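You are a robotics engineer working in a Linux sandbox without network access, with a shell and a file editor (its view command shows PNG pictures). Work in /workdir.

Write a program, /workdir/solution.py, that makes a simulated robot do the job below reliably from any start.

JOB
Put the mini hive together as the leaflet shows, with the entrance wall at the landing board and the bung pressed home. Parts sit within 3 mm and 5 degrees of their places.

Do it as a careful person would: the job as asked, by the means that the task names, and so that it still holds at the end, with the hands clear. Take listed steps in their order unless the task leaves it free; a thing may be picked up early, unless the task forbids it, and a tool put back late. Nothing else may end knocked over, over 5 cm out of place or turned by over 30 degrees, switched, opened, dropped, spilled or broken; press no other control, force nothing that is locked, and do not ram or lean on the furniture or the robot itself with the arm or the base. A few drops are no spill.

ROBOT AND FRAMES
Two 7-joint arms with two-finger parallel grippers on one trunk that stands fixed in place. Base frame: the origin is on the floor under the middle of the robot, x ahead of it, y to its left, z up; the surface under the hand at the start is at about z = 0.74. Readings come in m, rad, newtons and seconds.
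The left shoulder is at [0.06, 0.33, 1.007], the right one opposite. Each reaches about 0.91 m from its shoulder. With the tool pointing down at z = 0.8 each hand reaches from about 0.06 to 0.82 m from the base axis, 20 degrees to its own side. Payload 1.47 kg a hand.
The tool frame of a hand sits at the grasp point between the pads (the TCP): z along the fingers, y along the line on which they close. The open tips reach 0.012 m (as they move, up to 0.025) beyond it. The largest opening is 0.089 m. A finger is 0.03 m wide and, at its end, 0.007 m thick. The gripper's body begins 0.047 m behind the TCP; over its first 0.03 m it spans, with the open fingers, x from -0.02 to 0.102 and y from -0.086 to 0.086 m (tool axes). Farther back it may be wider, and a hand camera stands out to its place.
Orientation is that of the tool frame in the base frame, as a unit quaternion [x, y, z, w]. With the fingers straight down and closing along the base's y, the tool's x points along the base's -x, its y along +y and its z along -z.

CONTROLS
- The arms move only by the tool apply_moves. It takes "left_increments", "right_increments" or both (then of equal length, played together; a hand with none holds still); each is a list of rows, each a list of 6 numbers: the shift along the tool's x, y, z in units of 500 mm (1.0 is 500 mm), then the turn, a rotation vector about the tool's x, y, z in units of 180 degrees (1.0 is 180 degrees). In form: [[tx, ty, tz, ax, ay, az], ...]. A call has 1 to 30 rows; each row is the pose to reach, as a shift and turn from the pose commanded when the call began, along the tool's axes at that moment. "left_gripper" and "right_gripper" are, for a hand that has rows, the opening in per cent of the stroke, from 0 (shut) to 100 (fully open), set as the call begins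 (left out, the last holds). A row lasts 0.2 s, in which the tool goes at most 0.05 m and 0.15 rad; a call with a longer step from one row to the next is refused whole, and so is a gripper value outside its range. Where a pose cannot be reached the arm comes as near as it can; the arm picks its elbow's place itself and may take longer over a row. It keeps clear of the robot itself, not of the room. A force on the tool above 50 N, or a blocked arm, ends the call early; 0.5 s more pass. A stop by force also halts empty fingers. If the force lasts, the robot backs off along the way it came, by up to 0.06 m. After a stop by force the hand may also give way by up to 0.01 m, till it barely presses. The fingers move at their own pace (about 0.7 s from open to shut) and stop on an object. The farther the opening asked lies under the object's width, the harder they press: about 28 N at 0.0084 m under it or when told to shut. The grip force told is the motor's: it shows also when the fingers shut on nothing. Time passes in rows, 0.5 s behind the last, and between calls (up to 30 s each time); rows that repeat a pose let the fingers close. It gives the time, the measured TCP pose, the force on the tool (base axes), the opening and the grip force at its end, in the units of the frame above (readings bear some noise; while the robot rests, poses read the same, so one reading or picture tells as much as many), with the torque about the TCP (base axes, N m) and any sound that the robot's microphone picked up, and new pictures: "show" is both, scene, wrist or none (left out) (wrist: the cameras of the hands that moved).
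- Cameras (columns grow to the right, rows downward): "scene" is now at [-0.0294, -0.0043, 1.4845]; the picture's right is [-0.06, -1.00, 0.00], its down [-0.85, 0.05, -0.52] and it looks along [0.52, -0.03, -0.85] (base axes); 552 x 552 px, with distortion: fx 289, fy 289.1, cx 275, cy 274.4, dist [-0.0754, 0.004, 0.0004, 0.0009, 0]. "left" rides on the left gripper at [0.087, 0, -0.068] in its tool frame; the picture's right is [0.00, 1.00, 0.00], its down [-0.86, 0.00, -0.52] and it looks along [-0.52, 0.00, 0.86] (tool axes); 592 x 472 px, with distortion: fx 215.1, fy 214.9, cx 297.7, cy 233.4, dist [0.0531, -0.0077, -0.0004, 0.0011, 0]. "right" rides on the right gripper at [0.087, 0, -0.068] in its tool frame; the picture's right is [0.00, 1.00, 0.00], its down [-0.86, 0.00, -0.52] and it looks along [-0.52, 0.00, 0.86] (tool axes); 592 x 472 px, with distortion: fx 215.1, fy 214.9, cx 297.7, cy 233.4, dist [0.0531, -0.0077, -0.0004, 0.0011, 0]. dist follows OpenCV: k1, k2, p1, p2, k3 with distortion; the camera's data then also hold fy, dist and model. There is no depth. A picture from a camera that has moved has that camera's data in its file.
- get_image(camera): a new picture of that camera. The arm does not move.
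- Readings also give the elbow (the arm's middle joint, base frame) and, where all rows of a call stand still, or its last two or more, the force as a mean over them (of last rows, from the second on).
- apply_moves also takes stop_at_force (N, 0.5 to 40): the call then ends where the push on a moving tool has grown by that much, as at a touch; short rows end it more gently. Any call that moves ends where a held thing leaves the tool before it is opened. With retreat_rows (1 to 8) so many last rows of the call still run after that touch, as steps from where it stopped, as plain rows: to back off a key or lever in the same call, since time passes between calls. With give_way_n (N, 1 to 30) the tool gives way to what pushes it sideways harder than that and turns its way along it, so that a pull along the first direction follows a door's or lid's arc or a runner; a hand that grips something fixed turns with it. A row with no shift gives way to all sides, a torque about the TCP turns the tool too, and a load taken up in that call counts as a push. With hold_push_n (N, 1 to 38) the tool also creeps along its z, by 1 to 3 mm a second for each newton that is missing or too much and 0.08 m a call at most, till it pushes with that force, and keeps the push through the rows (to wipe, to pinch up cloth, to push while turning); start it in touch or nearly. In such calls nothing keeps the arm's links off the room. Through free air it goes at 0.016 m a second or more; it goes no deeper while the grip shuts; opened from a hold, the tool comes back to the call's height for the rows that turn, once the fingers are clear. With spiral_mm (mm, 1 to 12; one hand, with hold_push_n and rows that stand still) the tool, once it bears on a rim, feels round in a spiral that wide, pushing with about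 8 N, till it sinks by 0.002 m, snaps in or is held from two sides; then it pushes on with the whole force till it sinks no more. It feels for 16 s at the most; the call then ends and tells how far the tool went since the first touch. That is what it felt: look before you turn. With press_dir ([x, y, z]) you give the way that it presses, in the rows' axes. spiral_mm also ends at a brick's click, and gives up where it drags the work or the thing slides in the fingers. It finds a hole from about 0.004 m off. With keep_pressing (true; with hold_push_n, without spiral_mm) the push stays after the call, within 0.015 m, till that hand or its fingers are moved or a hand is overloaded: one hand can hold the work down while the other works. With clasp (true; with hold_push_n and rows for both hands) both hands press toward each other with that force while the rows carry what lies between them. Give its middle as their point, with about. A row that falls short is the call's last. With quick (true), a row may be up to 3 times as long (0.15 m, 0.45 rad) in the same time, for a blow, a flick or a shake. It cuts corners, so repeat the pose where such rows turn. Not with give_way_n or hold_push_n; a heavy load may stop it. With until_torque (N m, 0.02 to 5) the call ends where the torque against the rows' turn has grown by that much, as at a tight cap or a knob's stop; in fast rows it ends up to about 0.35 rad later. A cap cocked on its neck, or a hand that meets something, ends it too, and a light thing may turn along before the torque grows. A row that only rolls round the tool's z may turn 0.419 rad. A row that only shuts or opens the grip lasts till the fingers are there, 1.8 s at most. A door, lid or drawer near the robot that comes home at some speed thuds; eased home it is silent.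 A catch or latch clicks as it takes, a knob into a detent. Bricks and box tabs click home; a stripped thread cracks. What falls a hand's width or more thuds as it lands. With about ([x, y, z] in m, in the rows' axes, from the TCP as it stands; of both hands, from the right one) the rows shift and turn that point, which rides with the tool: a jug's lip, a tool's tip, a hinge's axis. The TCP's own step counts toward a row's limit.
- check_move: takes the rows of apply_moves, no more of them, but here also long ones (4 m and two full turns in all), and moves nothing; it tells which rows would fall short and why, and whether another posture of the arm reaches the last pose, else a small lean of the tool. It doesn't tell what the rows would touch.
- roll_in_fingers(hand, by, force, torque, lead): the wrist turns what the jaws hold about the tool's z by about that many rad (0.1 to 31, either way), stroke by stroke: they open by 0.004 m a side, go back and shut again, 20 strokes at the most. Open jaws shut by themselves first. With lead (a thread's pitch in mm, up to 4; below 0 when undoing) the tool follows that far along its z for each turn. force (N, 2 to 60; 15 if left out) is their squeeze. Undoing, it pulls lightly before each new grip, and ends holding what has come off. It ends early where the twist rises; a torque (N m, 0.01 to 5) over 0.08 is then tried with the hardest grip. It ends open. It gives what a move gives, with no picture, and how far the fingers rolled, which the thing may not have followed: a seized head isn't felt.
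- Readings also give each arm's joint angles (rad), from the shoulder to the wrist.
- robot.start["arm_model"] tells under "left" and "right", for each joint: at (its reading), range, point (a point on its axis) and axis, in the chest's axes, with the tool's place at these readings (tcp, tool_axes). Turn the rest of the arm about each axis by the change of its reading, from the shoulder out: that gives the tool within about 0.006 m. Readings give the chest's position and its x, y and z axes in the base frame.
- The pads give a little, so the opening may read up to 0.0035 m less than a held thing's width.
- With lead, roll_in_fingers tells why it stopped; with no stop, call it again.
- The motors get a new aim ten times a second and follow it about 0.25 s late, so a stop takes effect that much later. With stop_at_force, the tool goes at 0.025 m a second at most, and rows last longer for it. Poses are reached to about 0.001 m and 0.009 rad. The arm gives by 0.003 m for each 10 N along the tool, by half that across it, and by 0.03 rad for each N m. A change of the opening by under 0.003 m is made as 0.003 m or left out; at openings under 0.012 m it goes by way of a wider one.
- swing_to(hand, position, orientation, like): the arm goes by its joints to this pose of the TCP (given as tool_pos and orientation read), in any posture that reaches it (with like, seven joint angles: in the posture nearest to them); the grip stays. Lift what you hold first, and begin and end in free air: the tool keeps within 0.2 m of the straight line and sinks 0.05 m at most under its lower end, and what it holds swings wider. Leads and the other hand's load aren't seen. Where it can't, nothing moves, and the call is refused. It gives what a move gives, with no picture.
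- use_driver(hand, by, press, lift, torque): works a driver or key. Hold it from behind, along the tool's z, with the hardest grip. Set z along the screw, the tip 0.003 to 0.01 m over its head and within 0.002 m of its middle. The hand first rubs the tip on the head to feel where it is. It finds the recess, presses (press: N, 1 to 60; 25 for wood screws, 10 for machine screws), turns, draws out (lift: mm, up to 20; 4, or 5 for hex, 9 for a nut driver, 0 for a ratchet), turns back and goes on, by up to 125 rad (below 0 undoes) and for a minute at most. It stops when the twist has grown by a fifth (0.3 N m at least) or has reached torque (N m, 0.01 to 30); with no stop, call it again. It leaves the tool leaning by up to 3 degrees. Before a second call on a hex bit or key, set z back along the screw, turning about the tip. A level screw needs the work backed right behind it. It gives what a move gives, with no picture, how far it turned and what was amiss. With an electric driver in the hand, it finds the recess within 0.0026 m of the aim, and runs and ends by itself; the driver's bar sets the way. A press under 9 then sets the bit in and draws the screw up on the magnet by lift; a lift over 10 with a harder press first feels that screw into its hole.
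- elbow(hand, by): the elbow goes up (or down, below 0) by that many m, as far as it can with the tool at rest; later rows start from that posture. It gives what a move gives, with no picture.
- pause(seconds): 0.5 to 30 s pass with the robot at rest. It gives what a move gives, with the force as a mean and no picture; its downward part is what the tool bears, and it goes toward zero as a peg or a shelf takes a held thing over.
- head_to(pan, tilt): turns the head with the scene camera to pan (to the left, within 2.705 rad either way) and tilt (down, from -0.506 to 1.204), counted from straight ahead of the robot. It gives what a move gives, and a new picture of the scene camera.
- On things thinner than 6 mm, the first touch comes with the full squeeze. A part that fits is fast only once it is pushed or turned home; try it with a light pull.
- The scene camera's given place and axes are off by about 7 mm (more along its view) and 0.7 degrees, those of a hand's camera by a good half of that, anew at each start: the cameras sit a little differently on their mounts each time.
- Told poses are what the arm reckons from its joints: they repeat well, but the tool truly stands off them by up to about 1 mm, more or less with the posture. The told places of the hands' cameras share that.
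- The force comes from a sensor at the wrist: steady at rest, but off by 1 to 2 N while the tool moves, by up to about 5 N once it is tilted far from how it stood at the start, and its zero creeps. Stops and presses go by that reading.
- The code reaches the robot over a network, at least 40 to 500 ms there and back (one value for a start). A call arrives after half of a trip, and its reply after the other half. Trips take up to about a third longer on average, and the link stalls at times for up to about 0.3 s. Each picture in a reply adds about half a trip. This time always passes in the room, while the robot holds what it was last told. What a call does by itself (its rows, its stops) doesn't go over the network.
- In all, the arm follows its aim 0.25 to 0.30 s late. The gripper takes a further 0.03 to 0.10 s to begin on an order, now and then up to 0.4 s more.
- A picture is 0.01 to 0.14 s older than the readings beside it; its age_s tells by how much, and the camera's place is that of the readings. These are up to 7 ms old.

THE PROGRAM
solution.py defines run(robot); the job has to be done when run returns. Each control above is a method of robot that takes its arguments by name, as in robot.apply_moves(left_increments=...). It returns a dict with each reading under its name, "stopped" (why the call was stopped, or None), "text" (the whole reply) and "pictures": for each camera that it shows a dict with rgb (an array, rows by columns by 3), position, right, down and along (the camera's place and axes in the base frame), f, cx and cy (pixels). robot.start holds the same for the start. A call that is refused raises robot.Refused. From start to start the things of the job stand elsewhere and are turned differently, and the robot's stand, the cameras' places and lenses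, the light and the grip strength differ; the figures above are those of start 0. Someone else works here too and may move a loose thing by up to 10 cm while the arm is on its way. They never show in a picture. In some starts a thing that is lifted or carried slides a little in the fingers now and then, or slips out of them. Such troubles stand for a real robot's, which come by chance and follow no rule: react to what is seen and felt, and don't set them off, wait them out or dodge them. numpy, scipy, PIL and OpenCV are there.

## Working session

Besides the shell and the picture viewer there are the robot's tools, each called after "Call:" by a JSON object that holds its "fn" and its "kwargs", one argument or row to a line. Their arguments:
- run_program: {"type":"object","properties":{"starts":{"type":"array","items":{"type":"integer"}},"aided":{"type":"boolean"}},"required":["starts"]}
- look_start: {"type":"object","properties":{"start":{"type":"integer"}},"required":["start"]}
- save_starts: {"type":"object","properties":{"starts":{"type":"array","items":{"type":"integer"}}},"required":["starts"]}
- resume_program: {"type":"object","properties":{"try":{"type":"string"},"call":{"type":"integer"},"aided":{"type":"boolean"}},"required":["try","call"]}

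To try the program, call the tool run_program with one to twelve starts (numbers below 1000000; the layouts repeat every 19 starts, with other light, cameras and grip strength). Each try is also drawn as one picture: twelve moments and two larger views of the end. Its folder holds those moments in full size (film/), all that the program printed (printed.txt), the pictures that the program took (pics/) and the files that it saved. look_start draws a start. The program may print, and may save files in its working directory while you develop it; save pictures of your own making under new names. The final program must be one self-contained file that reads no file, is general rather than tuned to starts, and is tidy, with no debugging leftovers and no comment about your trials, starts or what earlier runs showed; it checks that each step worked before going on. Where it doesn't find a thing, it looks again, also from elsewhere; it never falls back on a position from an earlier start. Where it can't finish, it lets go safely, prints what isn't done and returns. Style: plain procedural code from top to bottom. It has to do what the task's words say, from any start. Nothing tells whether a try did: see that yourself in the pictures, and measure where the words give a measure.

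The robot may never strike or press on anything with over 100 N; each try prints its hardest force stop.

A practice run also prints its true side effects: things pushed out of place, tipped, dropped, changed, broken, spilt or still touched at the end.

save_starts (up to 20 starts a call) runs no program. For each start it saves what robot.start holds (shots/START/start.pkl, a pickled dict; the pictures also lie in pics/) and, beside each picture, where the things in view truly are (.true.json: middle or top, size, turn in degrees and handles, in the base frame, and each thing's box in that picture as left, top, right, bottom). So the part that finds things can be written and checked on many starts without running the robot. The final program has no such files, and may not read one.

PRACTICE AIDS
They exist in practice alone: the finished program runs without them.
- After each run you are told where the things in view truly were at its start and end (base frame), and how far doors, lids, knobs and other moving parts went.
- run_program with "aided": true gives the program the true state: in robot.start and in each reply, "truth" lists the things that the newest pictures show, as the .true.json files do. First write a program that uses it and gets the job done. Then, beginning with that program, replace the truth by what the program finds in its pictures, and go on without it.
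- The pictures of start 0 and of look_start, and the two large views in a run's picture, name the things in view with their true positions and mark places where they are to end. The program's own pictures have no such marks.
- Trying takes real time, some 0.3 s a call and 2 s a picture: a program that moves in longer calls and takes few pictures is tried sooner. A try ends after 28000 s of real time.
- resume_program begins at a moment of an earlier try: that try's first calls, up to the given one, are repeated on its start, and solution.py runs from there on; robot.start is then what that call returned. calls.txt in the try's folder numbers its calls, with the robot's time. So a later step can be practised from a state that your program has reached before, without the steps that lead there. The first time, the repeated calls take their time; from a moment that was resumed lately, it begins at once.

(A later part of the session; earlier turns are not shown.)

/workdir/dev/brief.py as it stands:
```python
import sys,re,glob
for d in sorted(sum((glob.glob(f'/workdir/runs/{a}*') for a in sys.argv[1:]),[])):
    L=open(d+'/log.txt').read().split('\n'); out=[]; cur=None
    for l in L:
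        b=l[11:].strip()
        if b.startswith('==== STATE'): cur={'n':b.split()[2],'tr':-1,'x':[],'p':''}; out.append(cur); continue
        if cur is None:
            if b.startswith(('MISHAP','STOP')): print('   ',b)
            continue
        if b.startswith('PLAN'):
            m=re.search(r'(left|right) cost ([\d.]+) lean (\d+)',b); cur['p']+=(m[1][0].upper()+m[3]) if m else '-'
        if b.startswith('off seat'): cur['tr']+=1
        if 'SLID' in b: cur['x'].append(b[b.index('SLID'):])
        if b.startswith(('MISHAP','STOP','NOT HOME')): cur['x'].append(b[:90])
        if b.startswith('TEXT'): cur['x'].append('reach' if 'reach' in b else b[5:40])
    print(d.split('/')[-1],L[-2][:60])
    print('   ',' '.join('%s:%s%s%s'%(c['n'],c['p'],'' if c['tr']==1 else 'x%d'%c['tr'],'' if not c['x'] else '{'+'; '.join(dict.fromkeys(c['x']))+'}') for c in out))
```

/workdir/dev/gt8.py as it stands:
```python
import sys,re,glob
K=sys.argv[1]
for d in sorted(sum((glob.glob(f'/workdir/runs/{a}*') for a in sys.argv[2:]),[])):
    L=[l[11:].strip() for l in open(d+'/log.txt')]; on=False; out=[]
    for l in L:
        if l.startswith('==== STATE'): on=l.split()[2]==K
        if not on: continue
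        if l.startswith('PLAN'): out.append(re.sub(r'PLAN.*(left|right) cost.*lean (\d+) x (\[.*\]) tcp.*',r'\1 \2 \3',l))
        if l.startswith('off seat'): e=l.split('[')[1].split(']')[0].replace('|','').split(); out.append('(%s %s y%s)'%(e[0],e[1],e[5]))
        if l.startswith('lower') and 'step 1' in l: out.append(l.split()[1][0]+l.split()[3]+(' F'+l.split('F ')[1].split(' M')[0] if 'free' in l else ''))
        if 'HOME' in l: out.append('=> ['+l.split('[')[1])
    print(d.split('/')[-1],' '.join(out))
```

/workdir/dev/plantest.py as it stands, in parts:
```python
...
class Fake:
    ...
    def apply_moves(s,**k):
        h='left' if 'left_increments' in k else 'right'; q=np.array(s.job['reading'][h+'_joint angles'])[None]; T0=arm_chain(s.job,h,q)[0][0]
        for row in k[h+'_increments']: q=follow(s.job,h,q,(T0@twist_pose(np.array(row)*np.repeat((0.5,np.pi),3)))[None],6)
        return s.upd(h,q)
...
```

Call:
{"fn": "run_program", "kwargs": {
  "starts": [23,33,40,42,44,47],
  "aided": true
}}

```text
start 23: the program ran to its end; ended at 639 s after 415 calls; force stops 0; side effects: none; picture: runs/023_start23/film.png
truly, at the start (base frame, m): entrance wall middle [0.624, 0.085, 0.802], turned -90.0 degrees; short wall middle [0.66, 0.263, 0.802], turned -90.0 degrees; plain long wall middle [0.696, 0.085, 0.802], turned 90.0 degrees; short wall middle [0.66, 0.211, 0.802], turned -90.0 degrees; wax frame middle [0.475, 0.255, 0.797], turned -90.0 degrees; wax frame middle [0.475, 0.199, 0.797], turned -90.0 degrees; wax frame middle [0.475, 0.143, 0.797], turned -90.0 degrees; wax frame middle [0.475, 0.087, 0.797], turned -90.0 degrees; frame feeder middle [0.475, 0.031, 0.797], turned -90.0 degrees; entrance gate middle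 [0.445, -0.11, 0.77], turned -90.0 degrees; crown board middle [0.473, -0.44, 0.761], turned -90.0 degrees; hive roof middle [0.66, -0.44, 0.791], turned -90.0 degrees; cork bung middle [0.475, -0.246, 0.759], turned -152.0 degrees; mini hive work board middle [0.57, -0.15, 0.753], turned -90.0 degrees; hive floor middle [0.621, -0.15, 0.813], turned -90.0 degrees
truly, at the end (base frame, m): entrance wall middle [0.583, -0.149, 0.824], turned -90.0 degrees; short wall middle [0.641, -0.057, 0.824], turned -90.0 degrees; short wall middle [0.641, -0.242, 0.824], turned -90.0 degrees; entrance gate middle [0.562, -0.15, 0.792], turned -90.0 degrees; hive roof middle [0.641, -0.15, 0.906], turned -90.0 degrees
The hive is built.

start 33: the program ran to its end; ended at 832 s after 499 calls; force stops 0; side effects: none; picture: runs/023_start33/film.png
truly, at the start (base frame, m): entrance wall middle [0.674, 0.135, 0.802], turned -90.0 degrees; short wall middle [0.71, 0.313, 0.802], turned -90.0 degrees; plain long wall middle [0.746, 0.135, 0.802], turned 90.0 degrees; short wall middle [0.71, 0.261, 0.802], turned -90.0 degrees; wax frame middle [0.525, 0.305, 0.797], turned -90.0 degrees; wax frame middle [0.525, 0.249, 0.797], turned -90.0 degrees; wax frame middle [0.525, 0.193, 0.797], turned -90.0 degrees; wax frame middle [0.525, 0.137, 0.797], turned -90.0 degrees; frame feeder middle [0.525, 0.081, 0.797], turned -90.0 degrees; entrance gate middle [0.495, -0.06, 0.77], turned -90.0 degrees; crown board middle [0.523, -0.39, 0.761], turned -90.0 degrees; hive roof middle [0.71, -0.39, 0.791], turned -90.0 degrees; cork bung middle [0.515, -0.251, 0.759], turned 162.0 degrees; mini hive work board middle [0.62, -0.1, 0.753], turned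 -90.0 degrees; hive floor middle [0.671, -0.1, 0.813], turned -90.0 degrees
truly, at the end (base frame, m): entrance wall middle [0.633, -0.099, 0.824], turned -90.0 degrees; short wall middle [0.692, -0.008, 0.824], turned -90.0 degrees; short wall middle [0.692, -0.192, 0.824], turned -90.0 degrees; entrance gate middle [0.612, -0.1, 0.792], turned -89.0 degrees; hive roof middle [0.692, -0.1, 0.906], turned -90.0 degrees
Starting over: the left hand did not get where it should: stopped in row 5 (left hand): the held thing left the tool; the commanded pose is now the measured one.
The hive is built.

start 40: the program ran to its end; ended at 721 s after 449 calls; force stops 0; side effects: none; picture: runs/023_start40/film.png
truly, at the start (base frame, m): entrance wall middle [0.524, 0.185, 0.802], turned -90.0 degrees; short wall middle [0.56, 0.363, 0.802], turned -90.0 degrees; plain long wall middle [0.596, 0.185, 0.802], turned 90.0 degrees; short wall middle [0.56, 0.311, 0.802], turned -90.0 degrees; wax frame middle [0.375, 0.355, 0.797], turned -90.0 degrees; wax frame middle [0.375, 0.299, 0.797], turned -90.0 degrees; wax frame middle [0.375, 0.243, 0.797], turned -90.0 degrees; wax frame middle [0.375, 0.187, 0.797], turned -90.0 degrees; frame feeder middle [0.375, 0.131, 0.797], turned -90.0 degrees; entrance gate middle [0.345, -0.01, 0.77], turned -90.0 degrees; crown board middle [0.373, -0.34, 0.761], turned -90.0 degrees; hive roof middle [0.56, -0.34, 0.791], turned -90.0 degrees; cork bung middle [0.307, -0.168, 0.759], turned -53.0 degrees; hive floor middle [0.521, -0.05, 0.813], turned -90.0 degrees; mini hive work board middle [0.47, -0.05, 0.753], turned -90.0 degrees
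truly, at the end (base frame, m): entrance wall middle [0.483, -0.049, 0.824], turned -90.0 degrees; short wall middle [0.54, 0.042, 0.824], turned -90.0 degrees; short wall middle [0.541, -0.141, 0.824], turned -90.0 degrees; entrance gate middle [0.462, -0.05, 0.792], turned -90.0 degrees; hive roof middle [0.539, -0.05, 0.906], turned -90.0 degrees
Starting over: the left hand did not get where it should: stopped in row 4 (left hand): the held thing left the tool; the commanded pose is now the measured one.
The hive is built.

start 42: the program ran to its end; ended at 814 s after 463 calls; force stops 0; side effects: none; picture: runs/023_start42/film.png
truly, at the start (base frame, m): entrance wall middle [0.624, 0.085, 0.802], turned -90.0 degrees; short wall middle [0.66, 0.263, 0.802], turned -90.0 degrees; plain long wall middle [0.696, 0.085, 0.802], turned 90.0 degrees; short wall middle [0.66, 0.211, 0.802], turned -90.0 degrees; wax frame middle [0.475, 0.255, 0.797], turned -90.0 degrees; wax frame middle [0.475, 0.199, 0.797], turned -90.0 degrees; wax frame middle [0.475, 0.143, 0.797], turned -90.0 degrees; wax frame middle [0.475, 0.087, 0.797], turned -90.0 degrees; frame feeder middle [0.475, 0.031, 0.797], turned -90.0 degrees; entrance gate middle [0.445, -0.11, 0.77], turned -90.0 degrees; crown board middle [0.473, -0.44, 0.761], turned -90.0 degrees; hive roof middle [0.66, -0.44, 0.791], turned -90.0 degrees; cork bung middle [0.475, -0.246, 0.759], turned -152.0 degrees; mini hive work board middle [0.57, -0.15, 0.753], turned -90.0 degrees; hive floor middle [0.621, -0.15, 0.813], turned -90.0 degrees
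truly, at the end (base frame, m): entrance wall middle [0.582, -0.149, 0.824], turned -90.0 degrees; short wall middle [0.64, -0.058, 0.824], turned -90.0 degrees; short wall middle [0.641, -0.241, 0.824], turned -90.0 degrees; entrance gate middle [0.561, -0.15, 0.792], turned -90.0 degrees; hive roof middle [0.641, -0.15, 0.906], turned -90.0 degrees
The hive is built.

start 44: the program ran to its end; ended at 778 s after 455 calls; force stops 0; side effects: none; picture: runs/023_start44/film.png
truly, at the start (base frame, m): entrance wall middle [0.474, 0.035, 0.802], turned -90.0 degrees; short wall middle [0.51, 0.213, 0.802], turned -90.0 degrees; plain long wall middle [0.546, 0.035, 0.802], turned 90.0 degrees; short wall middle [0.51, 0.161, 0.802], turned -90.0 degrees; wax frame middle [0.325, 0.205, 0.797], turned -90.0 degrees; wax frame middle [0.325, 0.149, 0.797], turned -90.0 degrees; wax frame middle [0.325, 0.093, 0.797], turned -90.0 degrees; wax frame middle [0.325, 0.037, 0.797], turned -90.0 degrees; frame feeder middle [0.325, -0.019, 0.797], turned -90.0 degrees; entrance gate middle [0.295, -0.16, 0.77], turned -90.0 degrees; crown board middle [0.334, -0.525, 0.761], turned 90.0 degrees; hive roof middle [0.51, -0.49, 0.791], turned -90.0 degrees; cork bung middle [0.288, -0.343, 0.759], turned 55.0 degrees; hive floor middle [0.471, -0.2, 0.813], turned -90.0 degrees; mini hive work board middle [0.42, -0.2, 0.753], turned -90.0 degrees; mini hive leaflet middle [0.752, -0.402, 0.873], turned -87.0 degrees
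truly, at the end (base frame, m): entrance wall middle [0.433, -0.199, 0.824], turned -90.0 degrees; short wall middle [0.492, -0.107, 0.824], turned -90.0 degrees; short wall middle [0.491, -0.291, 0.824], turned -90.0 degrees; entrance gate middle [0.412, -0.2, 0.792], turned -90.0 degrees; hive roof middle [0.492, -0.199, 0.906], turned -90.0 degrees
Starting over: the fingers met something beside the crown board.
Starting over: the fingers met something beside the crown board.
The hive is built.

start 47: the program ran to its end; ended at 699 s after 477 calls; force stops 0; side effects: none; picture: runs/023_start47/film.png
truly, at the start (base frame, m): entrance wall middle [0.524, 0.035, 0.802], turned -90.0 degrees; short wall middle [0.56, 0.213, 0.802], turned -90.0 degrees; plain long wall middle [0.596, 0.035, 0.802], turned 90.0 degrees; short wall middle [0.56, 0.161, 0.802], turned -90.0 degrees; wax frame middle [0.375, 0.205, 0.797], turned -90.0 degrees; wax frame middle [0.375, 0.149, 0.797], turned -90.0 degrees; wax frame middle [0.375, 0.093, 0.797], turned -90.0 degrees; wax frame middle [0.375, 0.037, 0.797], turned -90.0 degrees; frame feeder middle [0.375, -0.019, 0.797], turned -90.0 degrees; entrance gate middle [0.345, -0.16, 0.77], turned -90.0 degrees; crown board middle [0.373, -0.49, 0.761], turned -90.0 degrees; hive roof middle [0.56, -0.49, 0.791], turned -90.0 degrees; cork bung middle [0.276, -0.277, 0.751], turned -173.0 degrees; hive floor middle [0.521, -0.2, 0.813], turned -90.0 degrees; mini hive work board middle [0.47, -0.2, 0.753], turned -90.0 degrees; mini hive leaflet middle [0.81, -0.389, 0.873], turned -89.0 degrees
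truly, at the end (base frame, m): entrance wall middle [0.483, -0.199, 0.824], turned -90.0 degrees; short wall middle [0.54, -0.107, 0.824], turned -90.0 degrees; short wall middle [0.541, -0.291, 0.824], turned -90.0 degrees; entrance gate middle [0.461, -0.199, 0.792], turned -90.0 degrees; hive roof middle [0.539, -0.199, 0.906], turned -90.0 degrees
Starting over: the left hand did not get where it should: stopped in row 5 (left hand): the held thing left the tool; the commanded pose is now the measured one.
Starting over: the right hand did not get where it should: stopped in row 4 (right hand): the held thing left the tool; the commanded pose is now the measured one.
The hive is built.
```

```bash
cd /workdir; python3 dev/brief.py 023; python3 dev/acc.py 023; python3 dev/gt8.py 4 023; grep -h "crown after" runs/023*/log.txt; sed -n '/==== STATE 10/,/==== STATE 11/p' runs/023_start44/log.txt | cut -c1-200
```

```text
023_start23  415   639 real 824 s, cpu 63 s
    0:L24 1:L43R43 2:L51R43 3:L12 4:L22 5:L24 6:L24 7:L24 8:L34 9:L43 10:R0 11:R0{heard: snap} 12:R1
023_start33  499   832 real 1034 s, cpu 86 s
    0:L24 1:L58-L58 2:L43 3:L12 4:L22L2R2L2x2{STOP apply_moves stopped in row 5 (left hand): the held thing left the tool; the commanded; MISHAP the left hand did not get where it should: stopped in row 5 (left hand): the held t; NOT HOME entrance gate [-14.5 -0.3 38.1 | -0.24 0.14 0.08]} 5:L24 6:L24 7:L34 8:L34 9:L43 10:R12{SLID [1.0 -0.7 -4.2 | -1.33 0.51 -0.02]} 11:R14{STOP apply_moves stopped in row 20 (right hand): the arm was blocked; the commanded pose i; heard: snap} 10:L24 12:R12
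023_start40  449   721 real 893 s, cpu 78 s
    0:L0 1:L12 2:L12 3:L0 4:L22 5:L0 6:L0 7:L0 8:L0 9:L12L12{STOP apply_moves stopped in row 4 (left hand): the held thing left the tool; the commanded; MISHAP the left hand did not get where it should: stopped in row 4 (left hand): the held t} 10:R12{SLID [-0.3 0.3 -3.4 | 0.77 0.07 -0.16]} 11:R0{heard: snap} 12:R1
023_start42  463   813 real 1015 s, cpu 68 s
    0:L24{SLID [2.0 0.0 -4.1 | -0.15 -0.64 -0.12]} 1:L43R43 2:L51R43x4{SLID [3.8 -0.2 -3.0 | -0.08 1.71 0.10]; SLID [-1.0 -0.1 -0.9 | -0.01 -0.63 0.08]} 3:L12 4:L22 5:L24 6:L24 7:L24 8:L34 9:L43 10:R0 11:R0{heard: snap} 12:R0
023_start44  455   778 real 956 s, cpu 69 s
    0:L0 1:L24 2:L43 3:L0x2 4:L22 5:L0{SLID [-0.9 -0.7 -2.4 | 0.13 -0.12 0.04]} 6:L12 7:L12 8:L24{SLID [-2.2 -0.6 -3.9 | -0.07 0.40 0.14]} 9:L34 10:R0R0R0{MISHAP the fingers met something beside the crown board; SLID [0.0 0.0 -4.1 | 0.34 0.21 0.04]} 11:R14{heard: snap} 12:R1
023_start47  477   699 real 894 s, cpu 78 s
    0:L12x2 1:L34 2:L43 3:L12 4:L22 5:L12L12{STOP apply_moves stopped in row 5 (left hand): the held thing left the tool; the commanded; heard: thud; MISHAP the left hand did not get where it should: stopped in row 5 (left hand): the held t} 6:L12 7:L24 8:L24 9:L34{SLID [0.2 0.1 -1.3 | 0.13 -3.41 0.07]} 10:R0{SLID [0.6 -0.3 -5.9 | -0.82 -0.20 0.13]} 11:R22{heard: snap} 12:R0R1{STOP apply_moves stopped in row 4 (right hand): the held thing left the tool; the commande; MISHAP the right hand did not get where it should: stopped in row 4 (right hand): the held}
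023_start23 13 board[-0.1  1.   0.5] bung[-0.1  1.   0.5] roof[-0.1 -1.   0. ] worst 1.6
023_start33 13 board[0.9 0.  0.5] bung[0.9 0.  0.5] roof[0.9 0.  0. ] worst 1.6
023_start40 13 board[-0.1 -1.   0.5] bung[-0.1 -1.   0.5] roof[-1.1 -1.   0. ] worst 1.5
023_start42 13 board[1.9 0.  0.5] bung[1.9 0.  0.5] roof[0.9 0.  0. ] worst 2.0
023_start44 13 board[0.9 0.  0.5] bung[0.9 0.  0.5] roof[0.9 0.  0. ] worst 1.4
023_start47 13 board[-2.1  1.   0.5] bung[-2.1  1.   0.5] roof[-1.1  0.   0. ] worst 2.4
entrance wall    6 mean [0.2 0.3 0.  0.  0. ] sd [0.5 0.5 0.  0.  0. ] max [0.9 1.  0.  0.  0. ]
plain long wall  6 mean [0.2 0.2 0.  0.  0. ] sd [0.5 0.4 0.  0.  0. ] max [0.9 1.  0.  0.  0. ]
short wall       12 mean [ 0.4 -0.1  0.   0.   0. ] sd [0.5 0.5 0.  0.  0. ] max [0.9 1.  0.  0.  0. ]
entrance gate    6 mean [ 0.2 -0.5  0.5  0.2  0. ] sd [0.4 0.5 0.  0.4 0. ] max [1.  1.  0.5 1.  0. ]
wax frame        24 mean [-0.   0.5  0.5 -0.1  0. ] sd [0.6 0.6 0.  0.3 0. ] max [1.1 1.  0.5 1.  0. ]
frame feeder     6 mean [-0.4 -0.2  0.5  0.   0. ] sd [0.5 0.4 0.  0.  0. ] max [1.1 1.  0.5 0.  0. ]
crown board      6 mean [0.2 0.2 0.5 0.  0. ] sd [1.2 0.7 0.  0.  0. ] max [2.1 1.  0.5 0.  0. ]
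cork bung        6 mean [  0.2   0.2   0.5 -22.2   0. ] sd [ 1.2  0.7  0.  56.6  0. ] max [ 2.1  1.   0.5 83.   0. ]
hive roof        6 mean [ 0.1 -0.3  0.   0.   0. ] sd [0.9 0.5 0.  0.  0. ] max [1.1 1.  0.  0.  0. ]
023_start23 left 22 [-0.9  0.  -0.4] (-14.3 -0.3 y-0.09) (-0.7 -0.9 y-0.07) f-0.2 F[0.0, -0.5, -0.3] T5.0 => [0.4 -0.4 0.1 | -0.11 -0.32 -0.21]
023_start33 left 22 [-0.9 -0.  -0.4] => [-14.5 -0.3 38.1 | -0.24 0.14 0.08] left 2 [-1.  0.  0.] right 2 [-1.  0.  0.] left 2 [-1.  0.  0.] (-11.3 3.0 y-0.58) (1.2 -0.5 y-0.25) T4.4 (-0.1 0.1 y0.10) f-0.2 F[1.0, 0.0, 1.5] T4.6 => [0.0 -0.1 1.2 | -0.03 0.09 -0.08]
023_start40 left 22 [-0.9 -0.  -0.4] (-13.0 -0.9 y-0.21) (0.6 -0.4 y-0.24) f0.7 F[0.3, 0.5, 0.1] T4.5 => [0.6 -0.1 0.5 | -0.06 -0.51 -0.08]
023_start42 left 22 [-0.9 -0.  -0.4] (-13.9 -0.5 y-0.29) (0.6 -0.7 y-0.19) f-0.1 F[0.8, -0.2, -0.9] T4.5 => [0.1 -0.5 0.6 | -0.03 -0.58 -0.24]
023_start44 left 22 [-0.9 -0.  -0.4] (-13.7 -0.3 y0.19) (0.6 0.3 y0.17) f-0.2 F[-0.6, 0.1, -0.2] T4.9 => [-0.0 -0.2 0.6 | 0.00 -0.25 -0.08]
023_start47 left 22 [-0.9 -0.  -0.4] (-15.2 -0.8 y-0.37) (0.0 -0.4 y-0.37) f0.5 F[0.7, 0.0, -0.1] T7.0 T7.0 => [0.3 -0.0 0.1 | -0.07 -0.25 -0.12]
 385   597    crown after press [0.3 1.5 -0.5 | 0.19 0.08 -0.16]
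 434   729    crown after press [2.1 -1.8 -0.6 | -0.06 -0.06 -0.29]
 417   673    crown after press [0.6 -0.6 -0.8 | -0.12 0.06 -0.21]
 432   759    crown after press [0.4 0.5 -0.5 | 0.26 0.09 -0.03]
 425   731    crown after press [0.3 0.5 -0.2 | -0.26 -0.13 0.09]
 421   612    crown after press [-0.6 0.1 -1.0 | 0.19 -0.15 0.35]
 321   531 ==== STATE 10 crown board
 324   542    fingers 0.0 -> 0.0 F [-0.2, -0.9, -0.4]
 324   542 WATCH left watching [-214.5 275.8 300.0 | -3.93 150.17 -43.95] [ 1.3 -0.7 -0.7  2.7 -0.6  0.4 -2. ]
 324   542 PLAN crown board right cost 2.3 lean 0 x [1. 0. 0.] tcp [ 0. 49. 34.]
 327   550    fit#148 crown board q0.96 n215 [0.5 -0.7 -0.8 | 0.01 0.04 0.09]
 328   552    fingers 28.0 -> 27.9 F [-0.1, 0.1, -0.3]
 330   554    fit#149 crown board q0.95 n357 [0.3 -0.5 1.0 | 0.05 0.08 -0.06]
 332   558    lower TOUCH left 0.5 step 5 F [-0.2, 0.1, -0.1] M [0.02, -0.03, 0.03]
 332   558 MISHAP the fingers met something beside the crown board
 333   559    fingers 32.4 -> 32.8 F [-0.2, 0.1, -0.1]
 342   583    swing right
 343   583    search#150 crown board q0.91 n561 [ 334.9 -524.9  748. ] yaw -179.9 tilt 0.2 1.2s
 345   589    fingers 0.0 -> 0.0 F [0.2, -0.7, -0.4]
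 345   589 PLAN crown board right cost 1.1 lean 0 x [1. 0. 0.] tcp [ 0. 49. 34.]
 347   594    fit#151 crown board q0.97 n214 [0.6 -0.5 -0.2 | -0.02 0.00 0.01]
 348   596    fingers 28.0 -> 27.9 F [-0.1, 0.2, -0.3]
 350   598    fit#152 crown board q0.95 n353 [0.6 0.8 0.8 | -0.08 -0.01 0.03]
 352   602    lower TOUCH left -0.0 step 5 F [0.0, 0.0, 0.0] M [0.02, -0.02, 0.04]
 352   602 MISHAP the fingers met something beside the crown board
 353   603    fingers 32.4 -> 31.9 F [-0.1, 0.2, -0.1]
 360   624    swing right
 362   630    swing right
 363   630    search#153 crown board q0.96 n562 [ 334.7 -525.   748.4] yaw -179.9 tilt 0.1 1.3s
 365   636    fingers 0.0 -> 0.0 F [0.2, -0.7, -0.4]
 365   636 PLAN crown board right cost 1.1 lean 0 x [1. 0. 0.] tcp [ 0. 49. 34.]
 367   642    fit#154 crown board q0.97 n215 [0.7 -0.5 -0.6 | -0.03 0.04 -0.03]
 368   644    fingers 28.0 -> 27.9 F [-0.2, 0.3, -0.3]
 370   646    fit#155 crown board q0.95 n358 [0.3 0.5 0.4 | -0.05 0.03 -0.01]
 372   650    lower free left 0.7 step 5 F [-0.3, 0.4, -0.4] M [-0.03, -0.05, 0.03]
 373   651    fingers 0.0 -> 14.1 F [-0.6, 0.1, 1.1]
 378   658    fit#156 hive floor q0.82 n150 [-0.1 0.9 -0.1 | 0.00 -0.04 0.02]
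 378   658    fit#157 hive floor q0.85 n228 [0.0 -0.0 -0.0 | -0.00 0.00 0.00]
 378   658    own [0.1 0.0 -0.1 | -0.05 -0.04 0.06]
 378   658    search#158 crown board q0.76 n659 [ 492.  -200.5  892.6] yaw -179.8 tilt 0.4 0.5s
 378   658    fit#159 crown board q0.59 n653 [-0.4 -0.3 -2.2 | 0.08 0.72 0.01]
 378   658    off seat [-0.7 1.3 16.4 | -0.10 -0.53 0.09] SLID [0.0 0.0 -4.1 | 0.34 0.21 0.04]
 380   662    lower free left 0.8 step 5 F [-0.3, 0.2, -1.4] M [-0.07, -0.05, 0.03]
 382   662    fit#160 hive floor q0.84 n147 [-0.0 -0.2 0.3 | 0.00 -0.06 0.06]
 382   662    fit#161 hive floor q0.86 n208 [0.0 -0.0 0.0 | 0.00 0.00 -0.00]
 382   662    own [0.0 -0.3 -0.2 | -0.07 -0.04 -0.01]
 382   662    search#162 crown board q0.82 n654 [ 491.2 -200.3  883.2] yaw -179.8 tilt 0.4 0.4s
 382   662    fit#163 crown board q0.82 n654 [0.3 0.2 0.1 | 0.02 -0.09 0.12]
 382   662    off seat [-0.0 0.9 6.7 | -0.08 -0.56 0.04] 
 384   667    lower TOUCH left 5.2 step 1 F [0.3, 0.4, 0.3] M [-0.17, 0.08, 0.05]
 385   668    fingers 18.6 -> 18.5 F [-0.2, 0.3, -0.3]
 389   671    fit#164 hive floor q0.85 n110 [0.2 -0.2 0.1 | -0.00 -0.02 -0.07]
 389   671    fit#165 hive floor q0.87 n198 [0.0 0.0 -0.0 | -0.00 0.00 0.00]
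 389   671    own [-0.2 0.4 -0.5 | -0.07 -0.06 0.06]
 389   671    fit#166 crown board q0.74 n593 [-0.8 -0.6 -0.8 | -0.11 -0.25 0.16]
 389   671 HOME crown board [-0.8 -0.6 -0.8 | -0.11 -0.25 0.16]
 389   671 ==== STATE 11 cork bung
```

```bash
cd /workdir; sed -n '/==== STATE 11/,/==== STATE 12/p' runs/023_start33/log.txt | cut -c1-220 | grep -v "own \|hive floor q"; echo; sed -n '/==== STATE 12/,$p' runs/023_start47/log.txt | cut -c1-200| grep -v "own \|hive floor q"; sed -n '/==== STATE 4/,/==== STATE 5/p' runs/023_start33/log.txt | cut -c1-220 | grep -v "own \|hive floor q"; grep -n "" runs/023_start33/calls.txt | sed -n '424,432p' | cut -c1-400
```

```text
 399   668 ==== STATE 11 cork bung
 400   670 PLAN cork bung right cost 3.4 lean 14 x [ 0.7 -0.7  0.2] tcp [ 3. -3. 35.]
 402   678    fit#168 cork bung q0.75 n41 [-0.1 0.3 -0.1 | 0.33 0.16 -0.00]
 403   680    fingers 50.0 -> 49.9 F [-0.6, -0.8, -0.3]
 405   682    fit#169 cork bung q0.75 n75 [0.0 -0.2 0.5 | -0.61 0.48 -0.01]
 407   686    lower free left -0.2 step 5 F [-0.3, -0.5, -0.3] M [0.08, -0.06, 0.02]
 408   687    fingers 0.0 -> 35.8 F [-0.2, -0.5, 0.2]
 413   693    search#173 cork bung q0.75 n131 [689.9 -98.4 918.4] yaw 0.6 tilt 0.8 0.5s
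 413   693    fit#174 cork bung q0.76 n133 [0.3 -0.4 -0.5 | -0.14 -0.70 0.69]
 413   693    off seat [0.2 0.1 40.3 | -0.29 -0.63 0.98] 
 415   697    lower free left -0.4 step 5 F [-0.2, -0.6, -0.2] M [0.09, -0.03, 0.02]
 417   697    search#178 cork bung q0.79 n131 [689.8 -98.6 889.8] yaw 0.2 tilt 0.5 0.5s
 417   697    fit#179 cork bung q0.79 n131 [0.2 -0.3 -0.5 | -0.06 -0.67 0.86]
 417   697    off seat [-0.1 -0.1 11.1 | -0.24 0.14 0.35] 
 419   703    lower free left 1.9 step 1 F [-0.7, -0.8, 2.8] M [0.07, -0.06, 0.02]
 420   705    lower TOUCH left 6.0 step 1 F [-0.7, -0.8, 0.6] M [0.09, -0.05, 0.02]
 421   707    lower TOUCH left 6.0 step 1 F [-0.8, -1.0, 0.7] M [0.14, -0.06, 0.04]
 422   709    lower TOUCH left 5.9 step 1 F [-0.5, -0.9, 0.8] M [0.13, -0.03, 0.03]
 423   710    fingers 40.5 -> 40.3 F [-0.5, -1.0, -0.2]
 427   717    lower free left 0.5 step 5 F [-0.6, -0.7, -0.2] M [0.11, -0.08, 0.0]
 428   719    lower free left 3.7 step 2 F [-0.8, -0.8, 3.2] M [0.11, -0.05, 0.0]
 429   724    STOP apply_moves stopped in row 20 (right hand): the arm was blocked; the commanded pose is now the measured one
 429   724    TEXT heard: snap
 434   729    fit#183 cork bung q0.74 n109 [0.6 -0.3 0.6 | 0.03 0.16 -0.01]
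 434   729 HOME cork bung [0.6 -0.3 0.6 | 0.03 0.16 -0.01]
 437   737    fingers 0.0 -> 0.0 F [-0.6, -0.7, -0.4]
 437   737 WATCH right watching [-261.1 -234.2 300.0 | -14.11 134.29 37.01] [ 0.2 -0.4 -0.3  2.4  0.9  0.7  2.2]
 442   750    fingers 28.0 -> 27.5 F [0.2, 0.0, 0.1]
 446   754    lower free left -0.0 step 5 F [0.3, 0.1, 0.4] M [-0.03, 0.1, 0.0]
 447   756    fingers 0.0 -> 14.1 F [0.0, 0.2, 0.5]
 453   760    off seat [-0.2 0.0 19.6 | -0.08 -0.03 0.29] 
 455   764    lower free left -0.3 step 5 F [0.1, 0.1, -0.9] M [0.03, 0.09, 0.01]
 457   764    off seat [-0.6 -0.7 5.6 | -0.10 0.00 0.35] 
 460   770    lower TOUCH left 5.2 step 1 F [-0.1, 0.2, 1.0] M [0.08, 0.05, 0.02]
 461   771    fingers 18.6 -> 18.2 F [0.1, 0.0, 0.4]
 465   774 ==== STATE 12 hive roof

 421   612 ==== STATE 12 hive roof
 422   614 PLAN hive roof right cost 0.4 lean 0 x [ 0. -1.  0.] tcp [ 0.  0. 92.]
 424   617    fit#180 hive roof q0.90 n235 [-1.7 2.3 -0.2 | 0.06 -0.12 -0.03]
 425   619    fingers 30.0 -> 29.7 F [0.2, -0.2, -0.7]
 427   620    fit#181 hive roof q0.88 n302 [0.5 0.2 -0.3 | 0.12 -0.18 0.00]
 429   624    lower free left -0.6 step 5 F [-0.1, -0.3, -0.6] M [0.06, -0.02, -0.03]
 430   625    fingers 0.0 -> 15.9 F [-0.7, 1.0, 0.7]
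 432   627    STOP apply_moves stopped in row 4 (right hand): the held thing left the tool; the commanded pose is now the measured one
 432   627 MISHAP the right hand did not get where it should: stopped in row 4 (right hand): the held thing left the tool; the commanded pose is now the measured one
 433   628    fingers 20.5 -> 20.7 F [-0.1, -0.5, -0.6]
 440   646    swing right
 442   652    swing right
 443   652    search#182 hive roof q0.87 n681 [ 560.8 -492.3  750.1] yaw 180.0 tilt 0.5 1.5s
 446   658    fingers 0.0 -> 0.0 F [0.7, 0.4, -0.5]
 446   658 PLAN hive roof right cost 0.4 lean 1 x [-0. -1. -0.] tcp [ 0.  0. 92.]
 448   660    fit#183 hive roof q0.87 n234 [-1.1 0.4 0.1 | 0.09 -0.11 -0.11]
 449   662    fingers 30.0 -> 30.3 F [0.0, -0.3, -0.7]
 451   663    fit#184 hive roof q0.85 n301 [0.4 -0.1 0.6 | 0.17 -0.20 -0.00]
 453   666    lower free left -0.4 step 5 F [-0.1, -0.6, -0.7] M [0.09, -0.01, -0.04]
 454   667    fingers 0.0 -> 15.9 F [-0.9, 0.0, -0.2]
 460   674    search#187 hive roof q0.67 n478 [ 540.3 -197.1  919. ] yaw 179.9 tilt 0.1 0.7s
 460   674    fit#188 hive roof q0.68 n475 [0.0 -0.1 -0.5 | 0.11 -0.19 0.00]
 460   674    off seat [-0.9 -1.4 53.4 | -0.29 0.09 -0.16] 
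 462   678    lower free left -0.5 step 5 F [-0.5, -0.2, -4.0] M [0.04, -0.06, -0.04]
 464   678    search#191 hive roof q0.72 n501 [ 540.6 -197.6  892.1] yaw 179.9 tilt 0.1 0.6s
 464   678    fit#192 hive roof q0.71 n499 [0.2 -0.3 -0.6 | 0.23 -0.15 0.05]
 464   678    off seat [-1.2 -1.1 26.4 | -0.17 0.13 -0.19] 
 468   684    lower free left 0.2 step 1 F [-0.2, -0.4, -4.2] M [0.06, -0.03, -0.04]
 469   686    lower free left 0.1 step 4 F [0.1, -0.3, -4.3] M [0.05, 0.03, -0.04]
 470   688    lower TOUCH left 3.7 step 1 F [-0.1, -0.1, -3.3] M [0.03, -0.04, -0.06]
 471   689    fingers 20.5 -> 20.7 F [0.1, -0.3, -0.8]
 475   692    fit#195 hive roof q0.74 n572 [-0.6 1.1 -0.4 | 0.22 0.23 -0.08]
 475   692 HOME hive roof [-0.6 1.1 -0.4 | 0.22 0.23 -0.08]
 477   699 real 894 s, cpu 78 s
 142   255 ==== STATE 4 entrance gate
 143   257 PLAN entrance gate left cost 1.3 lean 22 x [-0.9 -0.  -0.4] tcp [-14.   0.  40.]
 145   264    fit#66 entrance gate q0.91 n36 [-0.4 0.2 -0.2 | -0.00 0.00 0.13]
 146   266    fingers 84.0 -> 83.5 F [0.4, 0.1, 0.5]
 148   267    fit#67 entrance gate q0.95 n62 [1.7 0.0 -0.4 | -0.00 -0.00 -0.06]
 150   271    lower free left -0.7 step 5 F [0.2, 0.2, 0.7] M [-0.03, 0.09, -0.02]
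 151   273    fingers 0.0 -> 70.1 F [0.2, 0.1, 0.5]
 154   277    STOP apply_moves stopped in row 5 (left hand): the held thing left the tool; the commanded pose is now the measured one
 154   277 MISHAP the left hand did not get where it should: stopped in row 5 (left hand): the held thing left the tool; the commanded pose is now the measured one
 155   279    fingers 74.5 -> 73.9 F [0.2, 0.1, 0.5]
 159   282    fit#70 entrance gate q0.29 n101 [-0.7 -0.1 -1.5 | -0.10 0.10 0.33]
 164   288    search#71 entrance gate q0.36 n286 [ 595.9 -100.1  796. ] yaw 1.8 tilt 2.4 0.6s
 164   288 NOT HOME entrance gate [-14.5 -0.3 38.1 | -0.24 0.14 0.08]
 168   304    swing right
 172   313    swing right
 173   313    TUMBLED#72 entrance gate q0.80 n190 [567.6 -83.2 764.7] yaw -180.0 tilt 49.2 11.9s TRUE entrance gate [ 0.6 -0.2  0.7] 48
 175   329    fingers 0.0 -> 0.0 F [-0.2, -0.5, -0.2]
 175   329 PLAN entrance gate left cost 10.2 lean 2 x [-1.  0.  0.] tcp [23.  0. 27.]
 176   332 PLAN entrance gate right cost 10.9 lean 2 x [-1.  0.  0.] tcp [23.  0. 27.]
 177   336 PLAN entrance gate left cost 10.2 lean 2 x [-1.  0.  0.] tcp [23.  0. 27.]
 180   344    fit#73 entrance gate q0.88 n62 [-0.2 -0.4 -0.8 | -0.06 0.09 0.03]
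 181   346    fingers 84.0 -> 83.8 F [-0.4, 0.0, 0.0]
 183   347    fit#74 entrance gate q0.92 n114 [0.7 0.4 0.9 | 0.02 -0.17 -0.17]
 185   351    lower free left 0.5 step 5 F [-0.2, -0.2, -0.1] M [0.01, 0.0, 0.0]
 186   353    fingers 0.0 -> 70.1 F [-0.4, 0.1, -0.1]
 192   363    fingers 0.0 -> 0.0 F [-0.2, -0.3, -0.2]
 194   363    search#77 entrance gate q0.82 n135 [ 622.8 -103.3  810.1] yaw 179.3 tilt 3.6 0.3s
 194   363    fit#78 entrance gate q0.81 n133 [-0.6 -0.0 0.2 | 0.15 -0.63 0.11]
 194   363    off seat [-11.3 3.0 38.8 | 0.77 -0.66 -0.58] 
 197   368    lower free left -1.1 step 5 F [0.6, 0.1, 0.9] M [-0.02, 0.22, -0.02]
 199   368    search#81 entrance gate q0.78 n184 [611.  -99.5 795. ] yaw 179.9 tilt 0.9 0.5s
 199   368    fit#82 entrance gate q0.78 n184 [0.2 -0.4 0.1 | 0.04 0.37 0.12]
 199   368    off seat [1.2 -0.5 24.0 | -0.46 0.87 -0.25] 
 203   375    lower TOUCH left 4.4 step 1 F [1.1, 0.2, 0.8] M [-0.01, 0.26, -0.07]
 206   376    search#85 entrance gate q0.78 n180 [ 611.7 -100.4  796.6] yaw -179.8 tilt 1.1 0.3s
 206   376    fit#86 entrance gate q0.80 n167 [-0.0 -0.0 0.3 | 0.01 0.92 0.03]
 206   376    off seat [-0.1 0.1 25.3 | -0.34 0.56 0.10] 
 210   384    lower free left -0.2 step 1 F [1.0, 0.0, 1.5] M [-0.01, 0.22, -0.06]
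 211   385    lower free left 0.9 step 4 F [0.0, 0.4, 3.0] M [0.02, 0.19, -0.24]
 212   388    lower TOUCH left 4.6 step 1 F [0.1, 0.9, 2.9] M [0.06, 0.14, -0.18]
 213   389    fingers 74.6 -> 74.9 F [0.6, 0.1, 1.1]
 217   392    fit#89 entrance gate q0.77 n128 [0.0 -0.1 1.2 | -0.03 0.09 -0.08]
 217   392 HOME entrance gate [0.0 -0.1 1.2 | -0.03 0.09 -0.08]
 217   392 ==== STATE 5 first wax frame
424:424 711.8 s apply_moves
425:425 712.7 s apply_moves
426:426 714.4 s apply_moves
427:427 716.8 s apply_moves
428:428 719.2 s apply_moves
429:429 724.5 s apply_moves
430:430 726.2 s apply_moves
431:431 727.3 s apply_moves
432:432 728.9 s apply_moves
```

```bash
cd /workdir; cat > solution.py <<'EOF'
import numpy as np
from scipy.spatial.transform import Rotation
def run(robot):
    def show(tag, r):
        print(tag, "t %.1f" % r["t"], np.round((np.array(r["right_tool_pos"]) - p) * 1e3, 1), np.round((Rotation.from_quat(r["right_orientation"]) * R.inv()).as_rotvec() * 57.3, 1), "F", r["right_wrist_force"], np.round(r["right_joint angles"], 3), [l[:60] for l in r["text"].split("\n") if "heard" in l or "stopped" in l])
    def truth():
        t = robot.get_image(camera="left").get("truth") or []
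        print([(x["name"][:5], x["centre"]) for x in t if x["name"] in ("crown board", "cork bung", "hive floor")])
    R = Rotation.from_quat(robot.start["right_orientation"]); p = np.array(robot.start["right_tool_pos"])
    print(p, R.as_matrix().round(2)); show("start", robot.start); truth()
    v = (np.array([0.06, -0.33, 0]) - p) * (1, 1, 0); v = 0.27 * v / np.linalg.norm(v) - (0, 0, 1); d = R.inv().apply(v / np.linalg.norm(v))
    for f in (12, 20, 28, 34, 38):
        show("push %d" % f, robot.apply_moves(right_increments=[[0] * 6] * 8, hold_push_n=f, press_dir=d.tolist()))
    truth()
    for k in range(9):
        show("up", robot.apply_moves(right_increments=[[*(-d * 0.012), 0, 0, 0]]))
    truth()
EOF
```

```text
(no output)
```

Call:
{"fn": "resume_program", "kwargs": {
  "try": "023_start33",
  "call": 428,
  "aided": true
}}

```text
start 33: the program ran to its end; ended at 741 s after 17 calls; force stops 0; side effects: none; picture: runs/024_start33/film.png
truly, at the start (base frame, m): entrance wall middle [0.674, 0.135, 0.802], turned -90.0 degrees; short wall middle [0.71, 0.313, 0.802], turned -90.0 degrees; plain long wall middle [0.746, 0.135, 0.802], turned 90.0 degrees; short wall middle [0.71, 0.261, 0.802], turned -90.0 degrees; wax frame middle [0.525, 0.305, 0.797], turned -90.0 degrees; wax frame middle [0.525, 0.249, 0.797], turned -90.0 degrees; wax frame middle [0.525, 0.193, 0.797], turned -90.0 degrees; wax frame middle [0.525, 0.137, 0.797], turned -90.0 degrees; frame feeder middle [0.525, 0.081, 0.797], turned -90.0 degrees; entrance gate middle [0.495, -0.06, 0.77], turned -90.0 degrees; crown board middle [0.523, -0.39, 0.761], turned -90.0 degrees; hive roof middle [0.71, -0.39, 0.791], turned -90.0 degrees; cork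 bung middle [0.515, -0.251, 0.759], turned 162.0 degrees; mini hive work board middle [0.62, -0.1, 0.753], turned -90.0 degrees; hive floor middle [0.671, -0.1, 0.813], turned -90.0 degrees
truly, at the end (base frame, m): entrance wall middle [0.633, -0.099, 0.824], turned -90.0 degrees; short wall middle [0.691, -0.008, 0.824], turned -90.0 degrees; plain long wall middle [0.749, -0.099, 0.824], turned 90.0 degrees; entrance gate middle [0.612, -0.1, 0.792], turned -89.0 degrees; crown board middle [0.689, -0.099, 0.888], turned -90.0 degrees; hive roof middle [0.71, -0.39, 0.791], turned -90.0 degrees; cork bung middle [0.689, -0.099, 0.888], turned 162.0 degrees; hive floor middle [0.672, -0.1, 0.813], turned -90.0 degrees; mini hive work board middle [0.62, -0.1, 0.753], turned -90.0 degrees; mini hive leaflet middle [0.935, -0.335, 0.873], turned -94.0 degrees
[ 0.6904 -0.0983  0.9224] [[ 0.87 -0.5   0.  ]
 [-0.5  -0.87 -0.  ]
 [ 0.    0.   -1.  ]]
start t 719.2 [0. 0. 0.] [0. 0. 0.] F [-0.8, -0.8, 3.2] [ 0.468  0.796 -0.209  1.026  0.15   1.332  0.805] []
[('crown', [0.689, -0.099, 0.888]), ('cork ', [0.689, -0.099, 0.889]), ('hive ', [0.672, -0.1, 0.813])]
push 12 t 721.9 [-0.2  0.1 -0.2] [ 0.3 -0.6  0. ] F [-0.5, -0.8, 12.4] [ 0.471  0.78  -0.209  1.056  0.15   1.307  0.803] []
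push 20 t 724.2 [-0.7  0.  -0.5] [ 0.5 -1.3  0. ] F [-0.6, -0.7, 20.5] [ 0.476  0.764 -0.211  1.087  0.15   1.281  0.803] []
push 28 t 726.6 [-0.9  0.  -1.3] [ 0.9 -1.7  0. ] F [1.5, -0.6, 29.0] [ 0.475  0.754 -0.209  1.11   0.154  1.26   0.799] ['heard: snap']
push 34 t 728.9 [-1.  -0.1 -1.3] [ 1.1 -2.   0. ] F [0.8, -0.3, 35.5] [ 0.475  0.745 -0.208  1.126  0.155  1.248  0.796] []
push 38 t 731.3 [-1.2 -0.2 -1.3] [ 1.3 -2.1  0. ] F [0.8, -0.9, 39.5] [ 0.476  0.74  -0.208  1.134  0.155  1.239  0.796] []
[('crown', [0.689, -0.099, 0.888]), ('cork ', [0.689, -0.099, 0.888]), ('hive ', [0.672, -0.1, 0.813])]
up t 732.6 [-1.1 -0.1 -1.3] [ 1.1 -1.8  0. ] F [1.5, -1.0, 33.5] [ 0.476  0.747 -0.208  1.122  0.154  1.251  0.798] []
up t 733.6 [-0.9  0.  -1.2] [ 0.8 -1.4  0. ] F [0.5, -0.2, 27.0] [ 0.475  0.757 -0.208  1.103  0.152  1.267  0.799] []
up t 734.5 [-0.8  0.1 -1.2] [ 0.5 -1.1  0. ] F [0.6, -0.6, 20.6] [ 0.473  0.764 -0.208  1.089  0.15   1.279  0.801] []
up t 735.5 [-0.7  0.1 -1.1] [ 0.5 -0.8  0. ] F [1.2, 0.0, 14.6] [ 0.471  0.77  -0.206  1.077  0.15   1.29   0.803] []
up t 736.4 [-0.4  0.2 -1. ] [ 0.3 -0.3  0. ] F [-1.5, -0.7, 9.4] [ 0.469  0.784 -0.206  1.051  0.148  1.312  0.805] []
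up t 737.3 [-0.4  0.3 -1. ] [0. 0. 0.] F [-1.5, -1.1, 3.1] [ 0.468  0.794 -0.204  1.031  0.148  1.328  0.806] []
up t 738.3 [0.9 0.2 2.7] [0. 0. 0.] F [-0.7, -0.7, 0.0] [ 0.464  0.801 -0.204  1.011  0.147  1.344  0.808] []
up t 739.2 [1.8 1.1 7.8] [-0.1  0.1 -0. ] F [-0.3, -0.5, -0.6] [ 0.461  0.812 -0.202  0.976  0.147  1.368  0.81 ] []
up t 740.2 [ 3.8  1.3 14.1] [-0.1  0.1 -0. ] F [-0.1, -0.8, -0.5] [ 0.456  0.82  -0.202  0.941  0.147  1.393  0.812] []
[('crown', [0.689, -0.099, 0.888]), ('cork ', [0.689, -0.099, 0.888]), ('hive ', [0.672, -0.1, 0.813])]
```

```bash
cd /workdir; sed -n '/==== STATE 10/,/==== STATE 11/p' runs/023_start33/log.txt | cut -c1-220 | head -40; grep -h "HOME crown\|crown after" runs/023*/log.txt;  sed -n '/==== STATE 11/,/==== STATE 12/p' runs/023_start33/log.txt | grep "crown\|hive floor\|own" | cut -c1-200 | head -14
```

```text
 370   624 ==== STATE 10 crown board
 373   630    fingers 0.0 -> 0.0 F [0.3, -0.2, -0.5]
 373   630 WATCH left watching [-261.1 234.2 301.0 | -11.50 164.42 -20.91] [ 0.4 -0.1 -0.   2.2  0.2  0.8 -2.8]
 373   630 PLAN crown board right cost 1.5 lean 12 x [ 1.  -0.   0.2] tcp [  5. -49.  37.]
 376   638    fit#155 crown board q0.94 n206 [0.1 -0.1 -0.5 | 0.04 0.00 0.06]
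 377   640    fingers 28.0 -> 27.5 F [-0.4, -0.9, -0.2]
 379   642    fit#156 crown board q0.92 n340 [0.1 0.2 0.4 | 0.13 -0.02 -0.05]
 381   646    lower free left 0.4 step 5 F [-0.5, -0.9, -0.5] M [0.13, -0.09, 0.03]
 382   647    fingers 0.0 -> 14.1 F [-1.1, 0.0, 1.4]
 387   654    fit#157 hive floor q0.00 n0 [0.0 0.0 0.0 | 0.00 -0.00 -0.00]
 387   654    fit#158 hive floor q0.83 n237 [0.0 -0.0 0.0 | 0.00 0.00 0.00]
 387   654    own [0.8 0.1 -0.2 | -0.02 -0.08 0.04]
 387   654    search#159 crown board q0.87 n596 [691.  -99.6 891.7] yaw -179.8 tilt 1.5 0.6s
 387   654    fit#160 crown board q0.56 n595 [0.6 0.4 -1.2 | 0.53 -0.06 0.09]
 387   654    off seat [-0.4 0.2 14.4 | -1.49 -0.37 0.20] SLID [1.0 -0.7 -4.2 | -1.33 0.51 -0.02]
 389   658    lower free left 0.2 step 5 F [-0.4, -0.6, -1.5] M [0.17, -0.06, 0.02]
 391   658    fit#161 hive floor q0.96 n10 [0.6 0.2 -0.1 | -0.00 0.00 0.08]
 391   658    fit#162 hive floor q0.86 n214 [0.0 -0.0 -0.0 | 0.00 0.00 0.00]
 391   658    own [1.0 0.2 -0.4 | -0.02 -0.08 0.03]
 391   658    search#163 crown board q0.87 n593 [ 691.5 -100.3  883.7] yaw 179.8 tilt 0.2 0.6s
 391   658    fit#164 crown board q0.87 n593 [-0.2 -0.0 -0.0 | -0.08 0.02 0.08]
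 391   658    off seat [-0.9 0.8 6.4 | 0.12 0.12 -0.13] 
 394   663    lower TOUCH left 6.0 step 1 F [-0.1, -0.6, 0.1] M [0.23, 0.0, 0.0]
 395   664    fingers 18.6 -> 18.2 F [-0.4, -0.5, -0.3]
 399   668    fit#165 hive floor q0.82 n21 [0.6 -0.6 0.4 | -0.00 -0.00 0.12]
 399   668    fit#166 hive floor q0.86 n204 [0.0 -0.0 -0.0 | 0.00 0.00 0.00]
 399   668    own [0.9 0.4 -0.7 | -0.03 -0.08 0.06]
 399   668    fit#167 crown board q0.89 n526 [0.6 -0.7 -0.2 | 0.01 -0.04 -0.22]
 399   668 HOME crown board [0.6 -0.7 -0.2 | 0.01 -0.04 -0.22]
 399   668 ==== STATE 11 cork bung
 434   729 ==== STATE 10 crown board
 437   737    fingers 0.0 -> 0.0 F [-0.6, -0.7, -0.4]
 437   737 WATCH right watching [-261.1 -234.2 300.0 | -14.11 134.29 37.01] [ 0.2 -0.4 -0.3  2.4  0.9  0.7  2.2]
 437   737 PLAN crown board left cost 2.8 lean 24 x [ 0.9 -0.   0.4] tcp [ 10. -49.  39.]
 441   748    fit#184 crown board q0.94 n281 [-0.3 0.2 -0.7 | 0.13 0.04 0.01]
 442   750    fingers 28.0 -> 27.5 F [0.2, 0.0, 0.1]
 444   750    fit#185 crown board q0.95 n306 [-0.2 0.1 0.8 | 0.06 0.04 0.09]
 446   754    lower free left -0.0 step 5 F [0.3, 0.1, 0.4] M [-0.03, 0.1, 0.0]
 447   756    fingers 0.0 -> 14.1 F [0.0, 0.2, 0.5]
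 453   760    fit#186 hive floor q0.00 n0 [0.0 0.0 0.0 | -0.00 0.00 -0.00]
 349   542 HOME crown board [0.7 0.2 -0.4 | 0.25 0.05 -0.13]
 385   597    crown after press [0.3 1.5 -0.5 | 0.19 0.08 -0.16]
 399   668 HOME crown board [0.6 -0.7 -0.2 | 0.01 -0.04 -0.22]
 434   729    crown after press [2.1 -1.8 -0.6 | -0.06 -0.06 -0.29]
 465   774 HOME crown board [-1.6 0.2 -0.8 | 0.12 -0.18 -0.02]
 379   612 HOME crown board [-0.2 0.1 -0.6 | -0.06 0.01 -0.22]
 417   673    crown after press [0.6 -0.6 -0.8 | -0.12 0.06 -0.21]
 397   697 HOME crown board [0.5 -0.2 -0.5 | 0.24 0.11 -0.14]
 432   759    crown after press [0.4 0.5 -0.5 | 0.26 0.09 -0.03]
 389   671 HOME crown board [-0.8 -0.6 -0.8 | -0.11 -0.25 0.16]
 425   731    crown after press [0.3 0.5 -0.2 | -0.26 -0.13 0.09]
 388   563 HOME crown board [0.7 0.5 -0.9 | 0.15 -0.32 0.37]
 421   612    crown after press [-0.6 0.1 -1.0 | 0.19 -0.15 0.35]
 413   693    fit#170 hive floor q0.92 n30 [0.3 -1.2 0.4 | 0.01 0.00 0.07]
 413   693    fit#171 hive floor q0.86 n203 [0.0 -0.0 -0.0 | 0.00 0.00 0.00]
 413   693    own [0.7 0.4 -0.6 | -0.03 -0.09 0.05]
 413   693    fit#172 crown board q0.84 n501 [-0.0 0.2 -0.4 | -0.01 -0.01 0.03]
 417   697    fit#175 hive floor q0.94 n26 [0.2 -0.9 0.5 | 0.00 0.01 0.10]
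 417   697    fit#176 hive floor q0.85 n203 [0.0 -0.0 -0.0 | 0.00 0.00 0.00]
 417   697    own [0.8 0.4 -0.6 | -0.03 -0.09 0.06]
 417   697    fit#177 crown board q0.86 n533 [0.3 -0.5 0.4 | -0.06 0.04 0.02]
 434   729    fit#180 hive floor q0.94 n81 [0.6 -1.1 0.6 | 0.00 -0.01 0.10]
 434   729    fit#181 hive floor q0.84 n213 [-0.0 -0.0 -0.0 | 0.00 -0.00 0.00]
 434   729    own [-0.1 0.5 -0.4 | -0.03 -0.11 -0.03]
 434   729    fit#182 crown board q0.79 n585 [1.3 -0.7 -0.4 | -0.01 -0.05 -0.12]
 434   729    crown after press [2.1 -1.8 -0.6 | -0.06 -0.06 -0.29]
 434   729 ==== STATE 10 crown board
```

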